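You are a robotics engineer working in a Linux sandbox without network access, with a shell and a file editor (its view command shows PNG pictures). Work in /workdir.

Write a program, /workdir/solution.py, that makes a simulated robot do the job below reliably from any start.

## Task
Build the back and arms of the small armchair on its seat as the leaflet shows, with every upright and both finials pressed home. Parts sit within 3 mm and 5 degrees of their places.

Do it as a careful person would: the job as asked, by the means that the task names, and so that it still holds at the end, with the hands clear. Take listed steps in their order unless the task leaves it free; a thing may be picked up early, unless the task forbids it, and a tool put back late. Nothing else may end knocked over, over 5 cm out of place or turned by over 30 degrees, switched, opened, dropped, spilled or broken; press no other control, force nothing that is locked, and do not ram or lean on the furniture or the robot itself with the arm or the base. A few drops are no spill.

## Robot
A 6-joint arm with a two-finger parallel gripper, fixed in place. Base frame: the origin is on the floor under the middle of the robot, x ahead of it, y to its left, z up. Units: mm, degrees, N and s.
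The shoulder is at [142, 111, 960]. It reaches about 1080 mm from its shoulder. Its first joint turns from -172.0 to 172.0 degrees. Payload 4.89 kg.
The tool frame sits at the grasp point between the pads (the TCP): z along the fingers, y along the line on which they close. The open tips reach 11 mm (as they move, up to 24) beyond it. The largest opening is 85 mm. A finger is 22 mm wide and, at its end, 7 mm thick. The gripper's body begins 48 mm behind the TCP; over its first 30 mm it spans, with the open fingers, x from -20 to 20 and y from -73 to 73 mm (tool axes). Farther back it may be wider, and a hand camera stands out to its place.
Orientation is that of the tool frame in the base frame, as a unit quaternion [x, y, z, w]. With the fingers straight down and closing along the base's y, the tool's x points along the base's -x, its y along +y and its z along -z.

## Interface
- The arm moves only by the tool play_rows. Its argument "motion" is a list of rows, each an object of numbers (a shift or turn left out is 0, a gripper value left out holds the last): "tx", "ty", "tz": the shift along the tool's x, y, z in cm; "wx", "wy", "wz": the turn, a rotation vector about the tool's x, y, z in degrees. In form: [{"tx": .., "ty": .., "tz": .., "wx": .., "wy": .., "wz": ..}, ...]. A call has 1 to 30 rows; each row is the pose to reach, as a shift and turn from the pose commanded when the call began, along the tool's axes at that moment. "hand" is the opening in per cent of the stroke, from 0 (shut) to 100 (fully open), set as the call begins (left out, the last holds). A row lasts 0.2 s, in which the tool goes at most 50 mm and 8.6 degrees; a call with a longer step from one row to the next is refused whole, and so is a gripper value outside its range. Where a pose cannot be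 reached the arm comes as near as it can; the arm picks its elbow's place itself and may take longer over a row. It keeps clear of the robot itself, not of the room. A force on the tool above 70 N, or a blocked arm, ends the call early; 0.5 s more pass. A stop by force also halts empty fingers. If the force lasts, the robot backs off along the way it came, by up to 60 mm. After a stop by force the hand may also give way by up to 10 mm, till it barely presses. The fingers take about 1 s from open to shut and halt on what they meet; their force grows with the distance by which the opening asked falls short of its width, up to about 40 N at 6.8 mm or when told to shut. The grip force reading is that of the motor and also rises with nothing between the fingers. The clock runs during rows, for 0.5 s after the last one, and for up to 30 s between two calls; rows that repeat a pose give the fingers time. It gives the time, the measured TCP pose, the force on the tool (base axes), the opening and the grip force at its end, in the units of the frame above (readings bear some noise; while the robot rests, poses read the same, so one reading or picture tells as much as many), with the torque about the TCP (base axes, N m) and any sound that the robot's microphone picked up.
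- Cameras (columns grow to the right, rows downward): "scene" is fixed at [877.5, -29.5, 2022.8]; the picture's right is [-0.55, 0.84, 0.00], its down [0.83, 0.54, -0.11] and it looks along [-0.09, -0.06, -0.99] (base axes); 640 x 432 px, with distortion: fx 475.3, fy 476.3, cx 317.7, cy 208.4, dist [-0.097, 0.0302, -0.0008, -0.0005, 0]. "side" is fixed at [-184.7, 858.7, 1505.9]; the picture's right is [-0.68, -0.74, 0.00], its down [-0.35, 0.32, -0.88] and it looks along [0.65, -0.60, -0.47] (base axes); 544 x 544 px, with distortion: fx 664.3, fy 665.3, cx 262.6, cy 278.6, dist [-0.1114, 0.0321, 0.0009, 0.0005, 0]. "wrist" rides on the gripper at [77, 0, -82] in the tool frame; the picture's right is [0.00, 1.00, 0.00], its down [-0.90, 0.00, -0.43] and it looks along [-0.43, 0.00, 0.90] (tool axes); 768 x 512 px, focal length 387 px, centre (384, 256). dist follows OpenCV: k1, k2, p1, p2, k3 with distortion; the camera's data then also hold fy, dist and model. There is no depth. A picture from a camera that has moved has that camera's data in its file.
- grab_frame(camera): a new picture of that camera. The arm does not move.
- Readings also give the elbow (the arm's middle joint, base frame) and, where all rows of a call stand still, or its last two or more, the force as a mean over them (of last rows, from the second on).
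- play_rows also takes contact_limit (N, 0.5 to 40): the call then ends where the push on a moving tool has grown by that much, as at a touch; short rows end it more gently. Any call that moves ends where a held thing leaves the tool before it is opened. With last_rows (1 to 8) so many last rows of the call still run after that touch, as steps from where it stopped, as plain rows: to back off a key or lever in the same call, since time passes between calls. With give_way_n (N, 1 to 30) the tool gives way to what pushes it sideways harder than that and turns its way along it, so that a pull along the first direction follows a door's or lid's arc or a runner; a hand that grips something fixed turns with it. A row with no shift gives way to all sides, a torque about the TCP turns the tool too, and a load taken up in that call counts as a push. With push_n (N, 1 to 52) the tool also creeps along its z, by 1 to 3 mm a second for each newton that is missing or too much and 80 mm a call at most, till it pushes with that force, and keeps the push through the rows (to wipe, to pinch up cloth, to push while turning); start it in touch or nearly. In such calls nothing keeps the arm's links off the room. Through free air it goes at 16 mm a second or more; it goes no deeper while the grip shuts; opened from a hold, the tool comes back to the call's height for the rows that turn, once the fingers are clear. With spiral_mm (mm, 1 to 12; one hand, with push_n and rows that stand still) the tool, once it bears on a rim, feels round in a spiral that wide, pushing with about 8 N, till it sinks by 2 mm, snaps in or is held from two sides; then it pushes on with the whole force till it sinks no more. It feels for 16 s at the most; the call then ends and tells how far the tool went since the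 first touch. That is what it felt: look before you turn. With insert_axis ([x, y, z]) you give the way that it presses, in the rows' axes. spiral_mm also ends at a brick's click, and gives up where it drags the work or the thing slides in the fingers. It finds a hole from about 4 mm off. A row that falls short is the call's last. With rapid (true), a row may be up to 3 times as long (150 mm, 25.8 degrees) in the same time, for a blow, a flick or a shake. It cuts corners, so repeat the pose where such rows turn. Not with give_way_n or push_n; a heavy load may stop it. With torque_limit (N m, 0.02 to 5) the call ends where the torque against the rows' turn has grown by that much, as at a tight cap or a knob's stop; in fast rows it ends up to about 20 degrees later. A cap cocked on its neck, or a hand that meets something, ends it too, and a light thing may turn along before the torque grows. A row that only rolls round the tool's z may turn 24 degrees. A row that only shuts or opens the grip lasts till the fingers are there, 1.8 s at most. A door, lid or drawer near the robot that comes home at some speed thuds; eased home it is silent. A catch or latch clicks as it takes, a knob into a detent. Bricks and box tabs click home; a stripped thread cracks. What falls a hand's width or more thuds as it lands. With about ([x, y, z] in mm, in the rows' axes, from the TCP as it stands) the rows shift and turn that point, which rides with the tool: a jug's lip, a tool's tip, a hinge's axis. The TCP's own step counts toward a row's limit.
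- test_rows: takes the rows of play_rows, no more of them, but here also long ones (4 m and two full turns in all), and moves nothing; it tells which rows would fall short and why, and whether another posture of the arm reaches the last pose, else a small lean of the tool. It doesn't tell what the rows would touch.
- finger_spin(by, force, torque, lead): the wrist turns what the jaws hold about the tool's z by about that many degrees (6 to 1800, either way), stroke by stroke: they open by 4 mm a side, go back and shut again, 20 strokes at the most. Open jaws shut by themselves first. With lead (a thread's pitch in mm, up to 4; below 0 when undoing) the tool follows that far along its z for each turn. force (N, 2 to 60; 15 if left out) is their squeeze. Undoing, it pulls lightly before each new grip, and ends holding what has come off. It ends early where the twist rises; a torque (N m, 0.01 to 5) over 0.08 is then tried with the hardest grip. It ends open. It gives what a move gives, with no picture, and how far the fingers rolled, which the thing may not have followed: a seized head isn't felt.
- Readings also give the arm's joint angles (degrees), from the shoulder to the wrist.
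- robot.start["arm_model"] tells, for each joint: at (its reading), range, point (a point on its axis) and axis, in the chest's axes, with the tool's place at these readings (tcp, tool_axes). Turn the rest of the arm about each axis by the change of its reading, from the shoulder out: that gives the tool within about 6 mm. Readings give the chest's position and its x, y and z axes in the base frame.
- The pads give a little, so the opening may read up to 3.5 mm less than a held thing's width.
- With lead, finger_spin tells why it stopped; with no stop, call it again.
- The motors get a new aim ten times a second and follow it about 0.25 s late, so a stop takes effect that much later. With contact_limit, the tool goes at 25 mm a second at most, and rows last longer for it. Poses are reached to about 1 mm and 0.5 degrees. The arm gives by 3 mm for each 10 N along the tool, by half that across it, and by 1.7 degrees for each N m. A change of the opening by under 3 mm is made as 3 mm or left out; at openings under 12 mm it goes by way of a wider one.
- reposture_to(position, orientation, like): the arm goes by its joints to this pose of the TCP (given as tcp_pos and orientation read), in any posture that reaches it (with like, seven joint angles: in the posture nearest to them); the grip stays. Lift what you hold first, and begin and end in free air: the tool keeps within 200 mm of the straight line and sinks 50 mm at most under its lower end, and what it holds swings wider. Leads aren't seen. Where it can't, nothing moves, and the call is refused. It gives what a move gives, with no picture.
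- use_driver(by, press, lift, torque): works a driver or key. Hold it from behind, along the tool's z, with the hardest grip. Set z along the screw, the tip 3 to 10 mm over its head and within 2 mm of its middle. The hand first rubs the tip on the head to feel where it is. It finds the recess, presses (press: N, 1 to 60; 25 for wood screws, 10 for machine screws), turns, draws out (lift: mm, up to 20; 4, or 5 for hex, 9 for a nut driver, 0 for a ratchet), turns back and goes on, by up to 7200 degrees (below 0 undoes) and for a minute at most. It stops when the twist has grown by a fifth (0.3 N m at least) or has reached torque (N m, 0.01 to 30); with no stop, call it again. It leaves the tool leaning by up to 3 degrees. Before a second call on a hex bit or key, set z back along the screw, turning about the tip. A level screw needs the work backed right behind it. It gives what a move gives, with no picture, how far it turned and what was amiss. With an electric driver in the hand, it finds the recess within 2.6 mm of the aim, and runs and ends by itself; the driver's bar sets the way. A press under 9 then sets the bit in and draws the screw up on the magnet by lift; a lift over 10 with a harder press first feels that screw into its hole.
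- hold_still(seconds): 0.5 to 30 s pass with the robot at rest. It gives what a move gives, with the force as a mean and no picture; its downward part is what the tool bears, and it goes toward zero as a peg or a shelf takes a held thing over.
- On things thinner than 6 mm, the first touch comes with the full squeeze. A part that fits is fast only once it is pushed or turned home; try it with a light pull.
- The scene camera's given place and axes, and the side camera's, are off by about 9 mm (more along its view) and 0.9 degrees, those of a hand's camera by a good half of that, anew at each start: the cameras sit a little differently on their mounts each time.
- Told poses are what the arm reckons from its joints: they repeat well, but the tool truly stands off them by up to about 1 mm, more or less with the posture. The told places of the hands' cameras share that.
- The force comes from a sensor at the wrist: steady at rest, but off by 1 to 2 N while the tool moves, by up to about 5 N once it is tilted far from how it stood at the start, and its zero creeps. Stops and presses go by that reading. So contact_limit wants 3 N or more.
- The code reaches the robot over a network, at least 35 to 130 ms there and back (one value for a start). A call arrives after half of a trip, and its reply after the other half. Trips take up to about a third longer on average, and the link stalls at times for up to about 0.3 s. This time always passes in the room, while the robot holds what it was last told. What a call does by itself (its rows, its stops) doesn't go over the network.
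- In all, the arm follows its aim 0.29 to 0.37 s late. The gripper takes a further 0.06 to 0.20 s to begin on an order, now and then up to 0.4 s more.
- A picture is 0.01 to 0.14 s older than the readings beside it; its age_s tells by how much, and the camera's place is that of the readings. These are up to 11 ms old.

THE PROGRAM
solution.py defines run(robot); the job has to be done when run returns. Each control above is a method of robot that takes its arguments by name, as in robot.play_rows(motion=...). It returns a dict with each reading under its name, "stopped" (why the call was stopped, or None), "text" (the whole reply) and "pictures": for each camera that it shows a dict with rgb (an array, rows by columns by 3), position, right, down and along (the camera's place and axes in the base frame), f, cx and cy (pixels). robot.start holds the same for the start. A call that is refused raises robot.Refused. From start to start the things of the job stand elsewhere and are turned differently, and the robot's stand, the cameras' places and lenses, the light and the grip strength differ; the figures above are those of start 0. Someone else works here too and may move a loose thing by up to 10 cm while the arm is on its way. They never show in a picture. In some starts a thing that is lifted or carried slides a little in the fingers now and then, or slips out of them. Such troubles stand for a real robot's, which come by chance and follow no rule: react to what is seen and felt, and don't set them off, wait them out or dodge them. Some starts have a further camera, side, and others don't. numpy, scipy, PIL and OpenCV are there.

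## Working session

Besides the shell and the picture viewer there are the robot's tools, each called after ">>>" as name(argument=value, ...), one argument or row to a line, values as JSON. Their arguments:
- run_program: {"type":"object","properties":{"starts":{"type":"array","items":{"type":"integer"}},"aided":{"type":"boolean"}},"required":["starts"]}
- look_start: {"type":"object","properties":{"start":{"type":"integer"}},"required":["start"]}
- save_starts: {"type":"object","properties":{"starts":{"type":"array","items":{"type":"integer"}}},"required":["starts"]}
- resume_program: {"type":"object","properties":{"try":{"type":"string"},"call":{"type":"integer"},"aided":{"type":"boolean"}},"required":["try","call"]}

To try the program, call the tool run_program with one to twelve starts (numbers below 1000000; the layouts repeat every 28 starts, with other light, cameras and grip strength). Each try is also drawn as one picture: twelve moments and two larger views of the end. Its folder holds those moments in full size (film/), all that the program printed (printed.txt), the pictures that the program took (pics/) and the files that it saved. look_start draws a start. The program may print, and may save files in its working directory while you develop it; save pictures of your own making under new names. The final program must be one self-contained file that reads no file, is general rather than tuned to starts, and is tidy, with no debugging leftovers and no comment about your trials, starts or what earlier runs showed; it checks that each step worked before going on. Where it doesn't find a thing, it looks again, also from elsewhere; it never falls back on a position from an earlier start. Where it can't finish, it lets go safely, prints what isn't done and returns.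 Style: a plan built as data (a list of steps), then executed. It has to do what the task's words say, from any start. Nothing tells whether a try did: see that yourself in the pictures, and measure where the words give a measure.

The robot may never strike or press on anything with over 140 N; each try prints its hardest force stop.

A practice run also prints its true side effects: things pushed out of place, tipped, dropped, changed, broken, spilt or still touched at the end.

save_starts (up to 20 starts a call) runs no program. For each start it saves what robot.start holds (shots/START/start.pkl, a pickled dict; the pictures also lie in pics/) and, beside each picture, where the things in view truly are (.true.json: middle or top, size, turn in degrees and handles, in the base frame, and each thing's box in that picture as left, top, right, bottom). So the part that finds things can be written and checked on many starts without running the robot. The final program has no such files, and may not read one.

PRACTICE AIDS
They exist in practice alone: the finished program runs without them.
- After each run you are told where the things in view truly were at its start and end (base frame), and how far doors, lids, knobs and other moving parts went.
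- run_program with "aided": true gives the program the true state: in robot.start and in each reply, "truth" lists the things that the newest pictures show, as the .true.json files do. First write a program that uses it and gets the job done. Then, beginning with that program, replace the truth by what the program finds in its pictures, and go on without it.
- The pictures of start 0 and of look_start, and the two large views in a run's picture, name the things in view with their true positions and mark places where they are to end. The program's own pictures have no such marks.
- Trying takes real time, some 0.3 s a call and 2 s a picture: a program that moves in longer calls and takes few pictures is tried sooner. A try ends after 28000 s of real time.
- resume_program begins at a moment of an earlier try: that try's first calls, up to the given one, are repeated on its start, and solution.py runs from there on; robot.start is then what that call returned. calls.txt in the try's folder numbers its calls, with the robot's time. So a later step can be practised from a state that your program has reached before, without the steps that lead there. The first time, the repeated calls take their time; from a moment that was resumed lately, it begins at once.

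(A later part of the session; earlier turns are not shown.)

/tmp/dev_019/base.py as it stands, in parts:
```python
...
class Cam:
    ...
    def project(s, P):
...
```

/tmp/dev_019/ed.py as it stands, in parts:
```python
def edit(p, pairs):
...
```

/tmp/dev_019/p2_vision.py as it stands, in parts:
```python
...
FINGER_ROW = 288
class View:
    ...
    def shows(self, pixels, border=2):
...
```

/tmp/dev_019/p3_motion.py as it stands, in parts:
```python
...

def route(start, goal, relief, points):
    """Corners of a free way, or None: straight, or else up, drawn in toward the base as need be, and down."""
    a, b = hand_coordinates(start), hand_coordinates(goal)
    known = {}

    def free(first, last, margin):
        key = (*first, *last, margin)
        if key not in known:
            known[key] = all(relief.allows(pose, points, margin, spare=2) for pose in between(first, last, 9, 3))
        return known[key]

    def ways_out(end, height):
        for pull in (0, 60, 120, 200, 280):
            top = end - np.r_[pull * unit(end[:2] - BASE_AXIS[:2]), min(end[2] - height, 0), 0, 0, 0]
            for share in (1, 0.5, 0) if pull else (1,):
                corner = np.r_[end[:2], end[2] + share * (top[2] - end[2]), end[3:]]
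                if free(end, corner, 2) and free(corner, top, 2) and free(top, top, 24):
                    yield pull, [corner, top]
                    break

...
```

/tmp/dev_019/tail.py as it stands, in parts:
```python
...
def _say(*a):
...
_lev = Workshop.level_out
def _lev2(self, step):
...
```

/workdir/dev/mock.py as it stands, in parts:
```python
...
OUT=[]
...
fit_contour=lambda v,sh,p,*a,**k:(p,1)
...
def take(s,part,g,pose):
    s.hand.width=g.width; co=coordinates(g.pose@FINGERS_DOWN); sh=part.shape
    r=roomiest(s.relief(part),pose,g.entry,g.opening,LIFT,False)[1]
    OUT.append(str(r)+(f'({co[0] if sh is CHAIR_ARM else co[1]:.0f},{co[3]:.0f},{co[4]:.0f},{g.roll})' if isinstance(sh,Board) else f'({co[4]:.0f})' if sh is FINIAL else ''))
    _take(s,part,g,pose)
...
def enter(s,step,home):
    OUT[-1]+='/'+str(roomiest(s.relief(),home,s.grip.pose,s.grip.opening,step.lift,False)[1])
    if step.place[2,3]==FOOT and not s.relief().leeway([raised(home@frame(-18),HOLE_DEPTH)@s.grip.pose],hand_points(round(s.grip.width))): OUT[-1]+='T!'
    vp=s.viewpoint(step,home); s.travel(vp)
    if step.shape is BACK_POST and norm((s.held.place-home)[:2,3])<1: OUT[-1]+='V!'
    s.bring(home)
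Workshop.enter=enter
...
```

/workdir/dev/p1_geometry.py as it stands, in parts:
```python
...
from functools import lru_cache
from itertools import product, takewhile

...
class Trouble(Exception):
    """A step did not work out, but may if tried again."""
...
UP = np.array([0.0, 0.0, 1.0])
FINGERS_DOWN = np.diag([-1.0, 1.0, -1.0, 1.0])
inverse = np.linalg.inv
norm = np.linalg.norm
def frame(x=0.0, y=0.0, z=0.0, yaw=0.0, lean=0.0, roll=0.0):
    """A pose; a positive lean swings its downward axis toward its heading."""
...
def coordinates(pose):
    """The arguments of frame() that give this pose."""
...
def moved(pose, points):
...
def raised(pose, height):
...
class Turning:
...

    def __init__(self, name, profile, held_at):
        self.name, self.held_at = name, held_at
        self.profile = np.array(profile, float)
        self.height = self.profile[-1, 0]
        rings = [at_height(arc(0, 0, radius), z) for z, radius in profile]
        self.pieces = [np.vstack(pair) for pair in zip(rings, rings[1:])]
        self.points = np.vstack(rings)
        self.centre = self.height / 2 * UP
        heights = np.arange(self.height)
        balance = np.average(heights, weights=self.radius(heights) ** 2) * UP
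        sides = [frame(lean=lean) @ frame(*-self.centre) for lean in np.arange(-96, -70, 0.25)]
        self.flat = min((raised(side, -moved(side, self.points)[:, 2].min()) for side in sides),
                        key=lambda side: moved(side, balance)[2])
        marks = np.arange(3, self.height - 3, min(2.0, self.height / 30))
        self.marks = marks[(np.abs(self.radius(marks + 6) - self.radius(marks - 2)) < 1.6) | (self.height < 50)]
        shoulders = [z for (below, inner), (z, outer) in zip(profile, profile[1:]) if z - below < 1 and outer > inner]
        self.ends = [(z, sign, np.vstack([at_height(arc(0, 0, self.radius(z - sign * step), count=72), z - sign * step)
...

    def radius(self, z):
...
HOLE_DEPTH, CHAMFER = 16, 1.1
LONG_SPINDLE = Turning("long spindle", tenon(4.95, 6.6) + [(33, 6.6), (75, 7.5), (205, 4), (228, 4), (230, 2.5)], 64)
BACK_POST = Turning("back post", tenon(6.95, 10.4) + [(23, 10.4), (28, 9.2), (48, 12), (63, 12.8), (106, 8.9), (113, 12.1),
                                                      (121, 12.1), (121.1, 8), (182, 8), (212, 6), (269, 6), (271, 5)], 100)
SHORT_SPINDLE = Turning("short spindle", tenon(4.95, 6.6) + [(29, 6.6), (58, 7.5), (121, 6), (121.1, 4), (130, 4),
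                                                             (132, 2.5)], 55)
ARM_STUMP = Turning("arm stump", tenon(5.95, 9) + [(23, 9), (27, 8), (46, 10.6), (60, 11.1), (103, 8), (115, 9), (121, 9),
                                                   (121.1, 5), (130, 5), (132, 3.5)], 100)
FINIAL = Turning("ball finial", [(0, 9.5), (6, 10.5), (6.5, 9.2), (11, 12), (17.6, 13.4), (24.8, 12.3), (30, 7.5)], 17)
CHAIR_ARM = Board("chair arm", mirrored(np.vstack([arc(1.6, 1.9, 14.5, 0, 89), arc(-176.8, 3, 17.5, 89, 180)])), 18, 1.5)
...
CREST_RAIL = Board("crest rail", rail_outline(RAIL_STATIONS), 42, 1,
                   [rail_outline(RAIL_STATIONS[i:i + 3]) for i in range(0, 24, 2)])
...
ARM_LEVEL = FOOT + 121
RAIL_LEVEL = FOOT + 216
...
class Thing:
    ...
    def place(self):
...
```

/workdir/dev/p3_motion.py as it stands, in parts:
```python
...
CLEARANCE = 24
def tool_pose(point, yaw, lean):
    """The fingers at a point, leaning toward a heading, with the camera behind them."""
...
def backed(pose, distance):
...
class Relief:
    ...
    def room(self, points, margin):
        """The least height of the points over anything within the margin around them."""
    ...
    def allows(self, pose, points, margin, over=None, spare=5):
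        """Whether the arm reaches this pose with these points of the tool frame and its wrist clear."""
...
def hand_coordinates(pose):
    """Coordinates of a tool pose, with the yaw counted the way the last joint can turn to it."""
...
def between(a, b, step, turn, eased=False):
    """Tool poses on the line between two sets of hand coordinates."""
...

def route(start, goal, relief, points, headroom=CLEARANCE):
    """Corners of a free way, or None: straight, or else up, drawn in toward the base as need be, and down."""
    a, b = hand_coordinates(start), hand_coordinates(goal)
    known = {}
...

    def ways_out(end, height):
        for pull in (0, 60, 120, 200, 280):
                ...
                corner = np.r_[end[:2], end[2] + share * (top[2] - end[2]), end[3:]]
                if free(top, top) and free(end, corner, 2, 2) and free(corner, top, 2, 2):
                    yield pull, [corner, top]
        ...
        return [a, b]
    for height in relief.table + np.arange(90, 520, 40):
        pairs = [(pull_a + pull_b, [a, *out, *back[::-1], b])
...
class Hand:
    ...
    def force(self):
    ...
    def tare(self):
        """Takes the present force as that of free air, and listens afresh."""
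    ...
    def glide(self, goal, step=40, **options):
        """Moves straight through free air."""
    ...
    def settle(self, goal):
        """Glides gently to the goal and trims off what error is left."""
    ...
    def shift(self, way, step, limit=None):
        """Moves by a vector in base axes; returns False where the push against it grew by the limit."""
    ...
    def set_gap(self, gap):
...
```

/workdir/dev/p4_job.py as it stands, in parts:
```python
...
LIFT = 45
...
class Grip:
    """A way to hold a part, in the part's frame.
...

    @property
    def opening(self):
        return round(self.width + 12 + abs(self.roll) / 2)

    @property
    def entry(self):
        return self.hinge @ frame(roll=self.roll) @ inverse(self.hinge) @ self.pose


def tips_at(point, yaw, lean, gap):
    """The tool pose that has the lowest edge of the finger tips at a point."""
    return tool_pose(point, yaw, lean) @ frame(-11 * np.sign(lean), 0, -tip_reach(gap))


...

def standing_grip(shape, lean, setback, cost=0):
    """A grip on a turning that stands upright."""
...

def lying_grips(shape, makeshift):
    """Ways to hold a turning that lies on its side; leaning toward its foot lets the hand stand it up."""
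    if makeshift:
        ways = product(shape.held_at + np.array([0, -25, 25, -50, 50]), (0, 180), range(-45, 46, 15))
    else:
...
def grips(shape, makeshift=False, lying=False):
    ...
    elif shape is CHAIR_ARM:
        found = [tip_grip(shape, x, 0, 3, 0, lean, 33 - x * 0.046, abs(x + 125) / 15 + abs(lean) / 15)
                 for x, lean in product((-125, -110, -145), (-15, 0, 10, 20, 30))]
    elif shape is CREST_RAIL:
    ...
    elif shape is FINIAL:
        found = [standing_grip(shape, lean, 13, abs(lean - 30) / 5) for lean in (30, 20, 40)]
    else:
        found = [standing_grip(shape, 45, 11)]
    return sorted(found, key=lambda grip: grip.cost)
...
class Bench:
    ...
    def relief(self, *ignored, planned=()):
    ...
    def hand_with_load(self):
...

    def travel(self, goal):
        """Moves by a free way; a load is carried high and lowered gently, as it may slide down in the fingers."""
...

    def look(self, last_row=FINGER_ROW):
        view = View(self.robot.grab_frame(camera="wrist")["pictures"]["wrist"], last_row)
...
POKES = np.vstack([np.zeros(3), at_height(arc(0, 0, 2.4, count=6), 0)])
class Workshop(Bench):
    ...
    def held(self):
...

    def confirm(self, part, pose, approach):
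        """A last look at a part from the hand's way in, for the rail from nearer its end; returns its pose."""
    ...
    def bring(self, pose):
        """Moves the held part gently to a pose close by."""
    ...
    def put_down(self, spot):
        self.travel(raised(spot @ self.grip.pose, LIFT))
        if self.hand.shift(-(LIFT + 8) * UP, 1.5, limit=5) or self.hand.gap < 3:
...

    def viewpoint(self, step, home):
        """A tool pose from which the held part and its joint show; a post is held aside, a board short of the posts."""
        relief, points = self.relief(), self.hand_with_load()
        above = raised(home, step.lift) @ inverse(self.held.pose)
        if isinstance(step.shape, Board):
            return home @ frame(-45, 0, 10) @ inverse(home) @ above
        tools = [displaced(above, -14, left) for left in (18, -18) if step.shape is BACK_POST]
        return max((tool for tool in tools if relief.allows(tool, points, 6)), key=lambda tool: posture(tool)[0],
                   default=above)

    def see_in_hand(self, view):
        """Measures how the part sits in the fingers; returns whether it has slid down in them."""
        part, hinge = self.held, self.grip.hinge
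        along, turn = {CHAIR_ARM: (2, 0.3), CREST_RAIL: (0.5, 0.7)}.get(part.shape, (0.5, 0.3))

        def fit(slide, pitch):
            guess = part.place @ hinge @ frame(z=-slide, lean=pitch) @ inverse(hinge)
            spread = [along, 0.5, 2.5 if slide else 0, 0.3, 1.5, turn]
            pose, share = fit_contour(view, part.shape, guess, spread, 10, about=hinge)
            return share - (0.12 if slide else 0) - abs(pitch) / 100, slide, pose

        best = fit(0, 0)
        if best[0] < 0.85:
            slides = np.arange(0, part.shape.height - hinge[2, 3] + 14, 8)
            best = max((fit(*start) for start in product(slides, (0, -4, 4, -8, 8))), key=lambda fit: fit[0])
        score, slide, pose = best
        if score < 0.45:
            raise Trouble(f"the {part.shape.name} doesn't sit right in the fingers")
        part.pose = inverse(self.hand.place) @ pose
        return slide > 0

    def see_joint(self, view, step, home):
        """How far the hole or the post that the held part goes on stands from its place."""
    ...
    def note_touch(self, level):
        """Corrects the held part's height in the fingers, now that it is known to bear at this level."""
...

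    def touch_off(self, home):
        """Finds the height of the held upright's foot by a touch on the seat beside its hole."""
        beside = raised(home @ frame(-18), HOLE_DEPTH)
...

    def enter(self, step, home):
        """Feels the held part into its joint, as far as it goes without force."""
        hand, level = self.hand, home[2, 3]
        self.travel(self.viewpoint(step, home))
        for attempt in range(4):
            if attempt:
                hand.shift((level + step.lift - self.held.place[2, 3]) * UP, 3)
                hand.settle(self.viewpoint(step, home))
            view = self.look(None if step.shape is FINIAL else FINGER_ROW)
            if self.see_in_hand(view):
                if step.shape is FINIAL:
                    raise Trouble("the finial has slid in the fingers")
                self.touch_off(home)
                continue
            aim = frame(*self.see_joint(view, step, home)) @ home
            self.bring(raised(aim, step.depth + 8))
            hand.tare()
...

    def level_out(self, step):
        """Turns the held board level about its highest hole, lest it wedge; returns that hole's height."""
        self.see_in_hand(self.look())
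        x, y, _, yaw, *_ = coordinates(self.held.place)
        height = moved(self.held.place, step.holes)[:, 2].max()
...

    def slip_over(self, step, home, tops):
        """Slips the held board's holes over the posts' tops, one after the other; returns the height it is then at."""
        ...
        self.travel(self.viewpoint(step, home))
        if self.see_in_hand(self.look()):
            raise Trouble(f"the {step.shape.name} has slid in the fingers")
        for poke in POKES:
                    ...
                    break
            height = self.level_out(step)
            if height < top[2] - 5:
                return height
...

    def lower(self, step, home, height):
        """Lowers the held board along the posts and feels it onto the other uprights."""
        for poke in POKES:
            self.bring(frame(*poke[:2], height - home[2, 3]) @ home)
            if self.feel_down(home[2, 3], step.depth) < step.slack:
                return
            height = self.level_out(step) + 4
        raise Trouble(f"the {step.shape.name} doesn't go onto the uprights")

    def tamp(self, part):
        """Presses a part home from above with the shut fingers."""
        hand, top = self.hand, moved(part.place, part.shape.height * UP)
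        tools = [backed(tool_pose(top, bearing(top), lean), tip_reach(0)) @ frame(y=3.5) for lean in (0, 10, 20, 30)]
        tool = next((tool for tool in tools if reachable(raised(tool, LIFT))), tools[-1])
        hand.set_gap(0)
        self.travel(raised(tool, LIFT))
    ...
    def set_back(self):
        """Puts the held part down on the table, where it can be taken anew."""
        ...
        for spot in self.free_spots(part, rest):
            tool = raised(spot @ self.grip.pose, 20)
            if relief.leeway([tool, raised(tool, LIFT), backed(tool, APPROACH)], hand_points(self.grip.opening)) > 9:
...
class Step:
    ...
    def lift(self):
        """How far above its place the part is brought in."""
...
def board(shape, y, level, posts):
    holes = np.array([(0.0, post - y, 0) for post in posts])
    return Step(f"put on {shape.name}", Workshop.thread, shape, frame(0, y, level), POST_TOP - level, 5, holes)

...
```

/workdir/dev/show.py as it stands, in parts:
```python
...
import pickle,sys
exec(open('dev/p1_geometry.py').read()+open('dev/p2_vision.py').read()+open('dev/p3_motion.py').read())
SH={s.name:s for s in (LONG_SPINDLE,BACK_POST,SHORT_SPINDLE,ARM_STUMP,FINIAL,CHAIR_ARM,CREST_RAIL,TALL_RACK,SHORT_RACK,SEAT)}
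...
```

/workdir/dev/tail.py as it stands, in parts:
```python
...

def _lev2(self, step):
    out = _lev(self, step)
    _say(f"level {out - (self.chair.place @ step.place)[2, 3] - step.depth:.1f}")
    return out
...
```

View /workdir/pics/show.png

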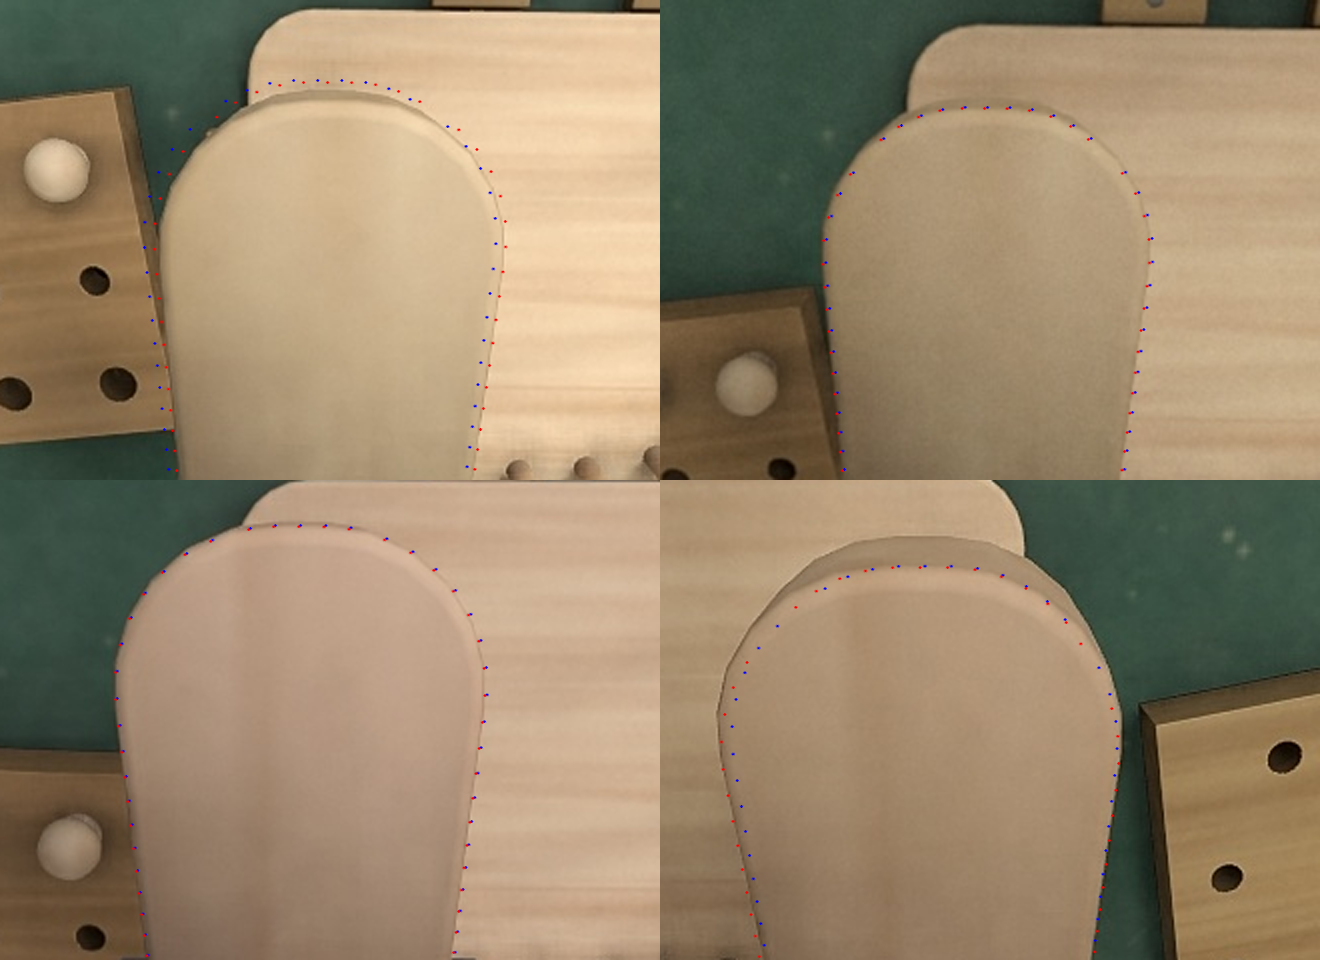

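```bash
cd /workdir; python - <<'E'
import sys; sys.path.insert(0,'dev')
from ed import edit
edit('dev/p1_geometry.py',[
('def __init__(self, name, profile, held_at):','def __init__(self, name, profile, held_at=60):'),
('(228, 4), (230, 2.5)], 64)','(228, 4), (230, 2.5)])'),
('(132, 2.5)], 55)','(132, 2.5)])'),
('(271, 5)], 100)','(271, 5)])'),
('(132, 3.5)], 100)','(132, 3.5)])'),
])
edit('dev/p3_motion.py',[
(('def route(start','    def ways_out'),'''def route(start, goal, relief, points):
    """Corners of a free way, or None: straight, or else up, drawn in toward the base as need be, and down."""
    a, b = hand_coordinates(start), hand_coordinates(goal)
    known = {}

    def free(first, last, margin=CLEARANCE):
        key = (*first, *last, margin)
        if key not in known:
            known[key] = all(relief.allows(pose, points, margin, spare=1) for pose in between(first, last, 9, 3))
        return known[key]

'''),
('free(end, corner, 2, 2) and free(corner, top, 2, 2):','free(end, corner, 2) and free(corner, top, 2):'),
('np.arange(90, 520, 40)','np.arange(90, 500, 25)'),
])
edit('dev/p4_job.py',[
(('def standing_grip','def lying_grips'),'''def standing_grip(shape, station, lean, setback, cost):
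    """A grip on a turning that stands upright, at some height on it."""
    width = 2 * shape.radius(station + np.arange(-14, 15)).max()
    return Grip(backed(tool_pose(station * UP, 0, lean), setback), frame(z=station), width, cost)


'''),
('shape.held_at + np.array([0, -25, 25, -50, 50])','shape.held_at + np.array([0, -25, 25, 50, 80, 110])'),
('''abs(x + 125) / 15 + abs(lean) / 15)
                 for x, lean in product((-125, -110, -145), (-15, 0, 10, 20, 30))]''','''abs(x + 100) / 10 + abs(lean) / 15)
                 for x, lean in product((-100, -112, -125, -145), (-15, 0, 10, 20, 30))]'''),
('standing_grip(shape, lean, 13, abs(lean - 30) / 5)','standing_grip(shape, shape.held_at, lean, 13, abs(lean - 30) / 5)'),
('[standing_grip(shape, 45, 11)]','[standing_grip(shape, shape.held_at + higher, 45, 11, higher / 12) for higher in (0, 20, 40)]'),
(('    def travel(self, goal):','    def look(self'),'''    def way_to(self, goal):
        corners = route(self.hand.place, goal, self.relief(), self.hand_with_load())
        if corners is None:
            raise Trouble("there is no free way for the hand")
        return corners

    def travel(self, goal):
        for corner in self.way_to(goal)[1:]:
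            self.hand.glide(frame(*corner) @ FINGERS_DOWN)
        self.hand.tare()

'''),
('''    def confirm(self''','''    @property
    def pads(self):
        """The grip's hinge in the held part's frame, as the part now sits."""
        pads = self.grip.hinge.copy()
        pads[:3, 3] = moved(inverse(self.grip.pose @ self.held.pose), pads[:3, 3])
        return pads

    @property
    def slide(self):
        """How far the held part has slid down in the fingers."""
        return self.pads[2, 3] - self.grip.hinge[2, 3]

    def confirm(self'''),
('self.travel(raised(spot @ self.grip.pose, LIFT))','self.travel(raised(spot @ raised(self.grip.pose, self.slide), LIFT))'),
('tool = raised(spot @ self.grip.pose, 20)','tool = raised(spot @ raised(self.grip.pose, self.slide), 20)'),
(('    def viewpoint(','    def see_joint'),'''    def viewpoint(self, step, home):
        """The tool pose for a look at the held part before it goes in: above its joint, or for a board short of it."""
        offset = frame(-45, 0, 10) if isinstance(step.shape, Board) else frame()
        return raised(home @ offset, step.lift) @ inverse(self.held.pose)

    def see_in_hand(self):
        """Measures how the part sits in the fingers; returns the picture."""
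        part, shape, pads = self.held, self.held.shape, self.pads
        view = self.look(None if shape is FINIAL else FINGER_ROW)
        along, turn = {CHAIR_ARM: (2, 0.3), CREST_RAIL: (0.5, 0.7)}.get(shape, (0.5, 0.3))

        def fit(slide, pitch, loose=True):
            hinge = raised(pads, slide)
            guess = part.place @ pads @ frame(lean=pitch) @ inverse(hinge)
            spread = [along, 0.5, 2 if loose else 0, 0.3, 4 if loose else 1.5, turn]
            pose, share = fit_contour(view, shape, guess, spread, 10, about=hinge)
            return share - 0.1 * loose - abs(pitch) / 300, pose

        fits = [fit(0, 0, loose=False)]
        if fits[0][0] < 0.85:
            slides = np.arange(self.grip.hinge[2, 3], shape.height + 14, 7) - pads[2, 3]
            fits += [fit(slide, pitch) for slide, pitch in product(slides, (0, -5, 5, -10, 10, -16, 16, -22, 22))]
        score, pose = max(fits, key=lambda fit: fit[0])
        if score > 0.45:
            part.pose = inverse(self.hand.place) @ pose
            if isinstance(shape, Board) or view.shows(view.project(pose[:3, 3])):
                return view
        raise Trouble(f"the {shape.name} doesn't sit right in the fingers")

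'''),
(('    def touch_off(','        """Finds the height'),'''    def carry(self, step, home):
        """Carries a turning to its viewpoint in short stretches, as one that slides down drags its foot."""
        hand, part = self.hand, self.held
        for _ in range(3):
            self.see_in_hand()
            corners, gap = self.way_to(self.viewpoint(step, home)), hand.gap
            with suppress(Trouble):
                for first, last in zip(corners, corners[1:]):
                    for stop in between(first, last, 45, 15):
                        hand.glide(stop, **({"contact_limit": 8} if last[2] < first[2] else {}))
                        if abs(hand.gap - gap) > 1:
                            raise Trouble("it has slid")
                return
            drop = min(self.relief().room(part.place[None, :3, 3], 3), part.shape.height - self.pads[2, 3])
            self.note_touch(part.place[2, 3] - max(drop, 0))
            hand.set_gap(0)
            if hand.gap < 3 or not hand.lift(LIFT):
                break
        raise Trouble(f"the {part.shape.name} doesn't stay in the fingers")

    def touch_off(self, home):
'''),
(('    def enter(self','            aim = '),'''    def enter(self, step, home):
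        """Feels the held part into its joint, as far as it goes without force."""
        hand, level, felt_slide = self.hand, home[2, 3], 0
        self.carry(step, home)
        for attempt in range(4):
            if attempt:
                felt_slide = self.slide
                hand.shift((level + step.lift - self.held.place[2, 3]) * UP, 3)
                hand.settle(self.viewpoint(step, home))
            view = self.see_in_hand()
            if step.shape is FINIAL and self.slide > 5:
                raise Trouble("the finial has slid in the fingers")
            if step.is_upright and abs(self.slide - felt_slide) > 2.5:
                self.touch_off(home)
                continue
'''),
(('    def level_out(','    def slip_over'),'''    def level_out(self, points):
        """Turns the held board level about the highest of these points, lest it wedge; returns that point's height."""
        self.see_in_hand()
        x, y, _, yaw, *_ = coordinates(self.held.place)
        height = moved(self.held.place, points)[:, 2].max()
        self.bring(frame(x, y, height + 1, yaw))
        return height

'''),
('''        if self.see_in_hand(self.look()):
''','''        self.see_in_hand()
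        if self.slide > 5:
'''),
('''            height = self.level_out(step)
''','''            height = self.level_out(step.holes)
'''),
(('    def lower(self','    def tamp'),'''    def lower(self, step, home, height):
        """Lowers the held board along the posts in stages and feels it onto the other uprights."""
        level, pokes = home[2, 3], cycle(POKES)
        poke = next(pokes)
        for _ in range(12):
            self.bring(frame(*poke[:2], height - level) @ home)
            free = self.hand.shift(-min(45, height - level + 6) * UP, 1.5, limit=5)
            height = self.level_out(step.shape.points)
            if height - level < step.slack:
                return
            if not free:
                poke, height = next(pokes), height + 4
        raise Trouble(f"the {step.shape.name} doesn't go onto the uprights")

'''),
('self.see_in_hand(self.look())\n                return self.set_back()','self.see_in_hand()\n                return self.set_back()'),
('POST_TOP - level, 5, holes)','POST_TOP - level, 6, holes)'),
])
edit('dev/p1_geometry.py',[('from itertools import product, takewhile','from itertools import cycle, product, takewhile')])
edit('dev/tail.py',[('''def _lev2(self, step):
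    out = _lev(self, step)
    _say(f"level {out - (self.chair.place @ step.place)[2, 3] - step.depth:.1f}")''','''def _lev2(self, points):
    out = _lev(self, points)
    _say(f"level {out - self.table - (ARM_LEVEL if self.held.shape is CHAIR_ARM else RAIL_LEVEL):.1f}")''')])
edit('dev/mock.py',[("    if step.shape is BACK_POST and norm((s.held.place-home)[:2,3])<1: OUT[-1]+='V!'\n",""),
("else f'({co[4]:.0f})' if sh is FINIAL else ''","else f'({co[4]:.0f})' if sh is FINIAL else '' if g.hinge[2,3]==60 else f'@{g.hinge[2,3]:.0f}'")])
E
seq 0 27 | xargs -P2 -n7 python dev/mock.py 2>&1 | sort -n | sed -E 's/ 12\/12/ ./g; s/,-?0,0\)/)/g' | cut -c1-250
```

```text
0 [899. -42.] . 12/6 12/6 12/6 12/9 12/9 . . . . . 12(-100,0)/12 DRAG55 DRAG55 12(-100,0)/12 12(0,-90)->[760. 440.] 12(43,98,-30,0)/9 12(30)/9 12(30)/9 t=33/23
1 [797. -53.] . . 12/6 12/9 12/6 . . . . . . 3(-102,0,10,0)/12 12(-105,0,20,0)/12 12(0,-90)/9 12(30)/12 12(30)/12 t=8/1
2 [845.   1.] . 12/6 12/6 12/6 12/6 12/9 . . . . . 12(-100,0)/12 12(-100,0)/12 12(2,-90,15,0)/9 12(30)/12 12(30)/12 t=8/2
3 hidden
4 [847. -52.] 12(63,-78,30,-16)->[800. 320.] . 12/9 12/6 12/9 12/6 . . . . 9/12 . 12(-100,0)/12 12(-100,0)/12 12(0,-90)/6 12(30)/12 12(30)/12 t=11/4
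5 [801.  51.] . . 12/6 . 12/9 . . . . . . 12(-100,0)/12 12(-100,0)/12 12(0,90)/9 12(30)/9 12(30)/12 t=8/2
6 [ 800. -103.] 12(-41,180,15,0)->[ 600. -520.] . 12/6 12/9 12/9 . 12/9 . . . . . 12(-100,0)/12 12(-100,0)/12 12(0,-90)/9 12(30)/12 12(30)/12 t=9/2
7 [896. -47.] . 12/9 12/6 12/9 12/6 12/9 . . . . . 9(-100,0)/12 12(-100,0)/12 12(-30,-96,-0,8)->[760. 360.] 12(33,96,-30,0)/9 12(30)/12 12(30)/12 t=14/6
8 [ 793. -102.] . 12/6 12/3 12/9 12/6 12/9 . . . 9/12 . 12(-100,0)/12 12(-100,0)/12 12(0,-90)/9 12(30)/9 12(30)/9 t=8/2
9 [802.   1.] . . 12/6 . . . . . . . . 12(-100,0)/12 12(-100,0)/12 12(0,-90)/9 12(30)/12 12(30)/12 t=9/1
10 [ 796. -153.] . 12/6 12/9 12/6 . 12/9 . . . 9/12 . 12(-100,0)/12 12(-100,0)/12 12(0,90)/6 6(30)/9 12(30)/12 t=8/1
11 [ 899. -150.] . 12/9 12/3 12/6 12/6 12/9 . . . . . 12(-105,0,20,0)/12 DRAG55 DRAG55 DRAG55 12(-100,0)/12 12(0,90)->[800. 280.] 12(13,92,-30,0)/12 12(30)/12 12(30)/12 t=19/10
12 [ 853. -101.] . 12/6 12/6 12/6 12/9 12/9 . . . . . 3(-100,0)/12 12(-100,0)/12 12(-2,-90,-15,0)/9 12(30)/12 12(30)/12 t=9/1
13 [845.  45.] . 12/9 12/9 . . . . . . . . 6(-100,0)/12 12(-102,0,10,0)/12 12(0,90)/9 12(30)/12 12(30)/12 t=8/1
14 [ 798. -101.] . 12/6 . 12/6 . 12/9 . . . . . 6(-100,0)/12 12(-100,0)/12 12(0,-90)/9 12(30)/12 12(30)/12 t=8/1
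15 [857. -11.] . 12/6 12/9 12/6 . 12/9 . . . 9/12 . 12(-100,0)/12 6(-100,0)/12 12(0,-90)/9 9(30)/12 12(30)/12 t=8/1
16 [ 898. -150.] 12(-3,90,30,0)->[720. 320.] . 12/6 12/6 12/6 12/9 12/9 . . . . . DRAG55 12(-108,0,-15,0)/9 12(-105,0,20,0)/12 12(13,92,-30,0)/12 12(30)/9 12(30)/12 t=10/3
17 [ 850. -100.] . 12/9 12/9 12/9 . 12/9 . . . . . 9(-102,0,10,0)/12 12(-102,0,10,0)/12 12(0,-90)/9 12(30)/12 12(30)/12 t=9/1
18 hidden
19 [845.  -3.] . 12/9 12/6 12/6 . 12/9 . . . . . 3(-102,0,10,0)/12 12(-105,0,20,0)/12 12(0,90)/9 12(30)/12 12(30)/12 t=9/1
20 hidden
21 [ 896. -100.] 12(-38,0,-30,0)->[680. 240.] . 12/6 12/9 12/6 . 12/9 . . . . . 12(-100,0)/12 3(-130,0,20,0)/12 12(0,-90)->[760. 320.] 12(42,98,-15,0)/9 12(30)/12 12(30)/12 t=23/14
22 [ 897. -100.] 12(-89,0,-30,0)->[ 680. -440.] . 12/9 12/6 12/9 12/6 12/9 . . . . . 12(-100,0)/12 3(-102,0,10,0)/12 12(0,90)->[800. 320.] 12(13,92,-30,0)/12 12(30)/9 12(30)/9 t=14/5
23 [745. -50.] . . 12/6 . 12/6 12/9 . . . . . 12(-100,0)/12 12(-100,0)/12 12(0,-90)/9 12(30)/12 12(30)/12 t=10/2
24 [ 751. -146.] . 12/9 12/6 12/9 . 12/9 . . . 9/12 . 12(-100,0)/12 12(-108,0,-15,0)/9 12(0,-90)/9 12(30)/12 12(30)/12 t=9/2
25 [804.  43.] . 12/6 12/3 12/6 12/9 12/6 . . . 9/12 . 12(-100,0)/12 12(-100,0)/12 12(0,-90)/9 12(30)/12 12(30)/12 t=7/1
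26 [850. -99.] 12(-91,180,15,0)->[ 640. -600.] . . 12/3 . 12/9 12/9 . . . 9/12 . 12(-100,0)/12 12(-105,0,20,0)/12 12(0,-90)/9 12(30)/9 12(30)/9 t=9/2
27 [799.  57.] . . 12/3 . 12/6 . . . . . . 12(-100,0)/12 12(-100,0)/12 12(0,-90)/9 12(30)/9 12(30)/9 t=10/2
```

```bash
cd /workdir; ls; ls dev; wc -l dev/p*.py; cat dev/build.sh
```

```text
dev
pics
runs
shots
solution.py
start0
ba1.py
base.py
build.sh
coarse.py
ed.py
he0.npy
log.sh
mock.py
multi.py
outl.py
p1_geometry.py
p2_vision.py
p3_motion.py
p4_job.py
prof.py
prof2.py
rect.py
res.py
resume.sh
shapefit.py
show.py
steps.py
t_col.py
t_inhand.py
t_scene.py
t_survey.py
tail.py
x_drag.py
x_post.py
x_reach.py
x_slide.py
x_sp.py
  275 dev/p1_geometry.py
  311 dev/p2_vision.py
  263 dev/p3_motion.py
  747 dev/p4_job.py
   16 dev/prof.py
   24 dev/prof2.py
 1636 total
#!/bin/bash
cd /workdir
python - "$@" <<'P'
import sys
parts=[open(f'dev/{n}.py').read().strip('\n') for n in ('p1_geometry','p2_vision','p3_motion','p4_job')]
text='\n\n\n'.join(parts)+'\n'
for extra in sys.argv[1:]:
    text+=open(f'dev/{extra}.py').read()
open('solution.py','w').write(text)
compile(text,'solution.py','exec')
P
```

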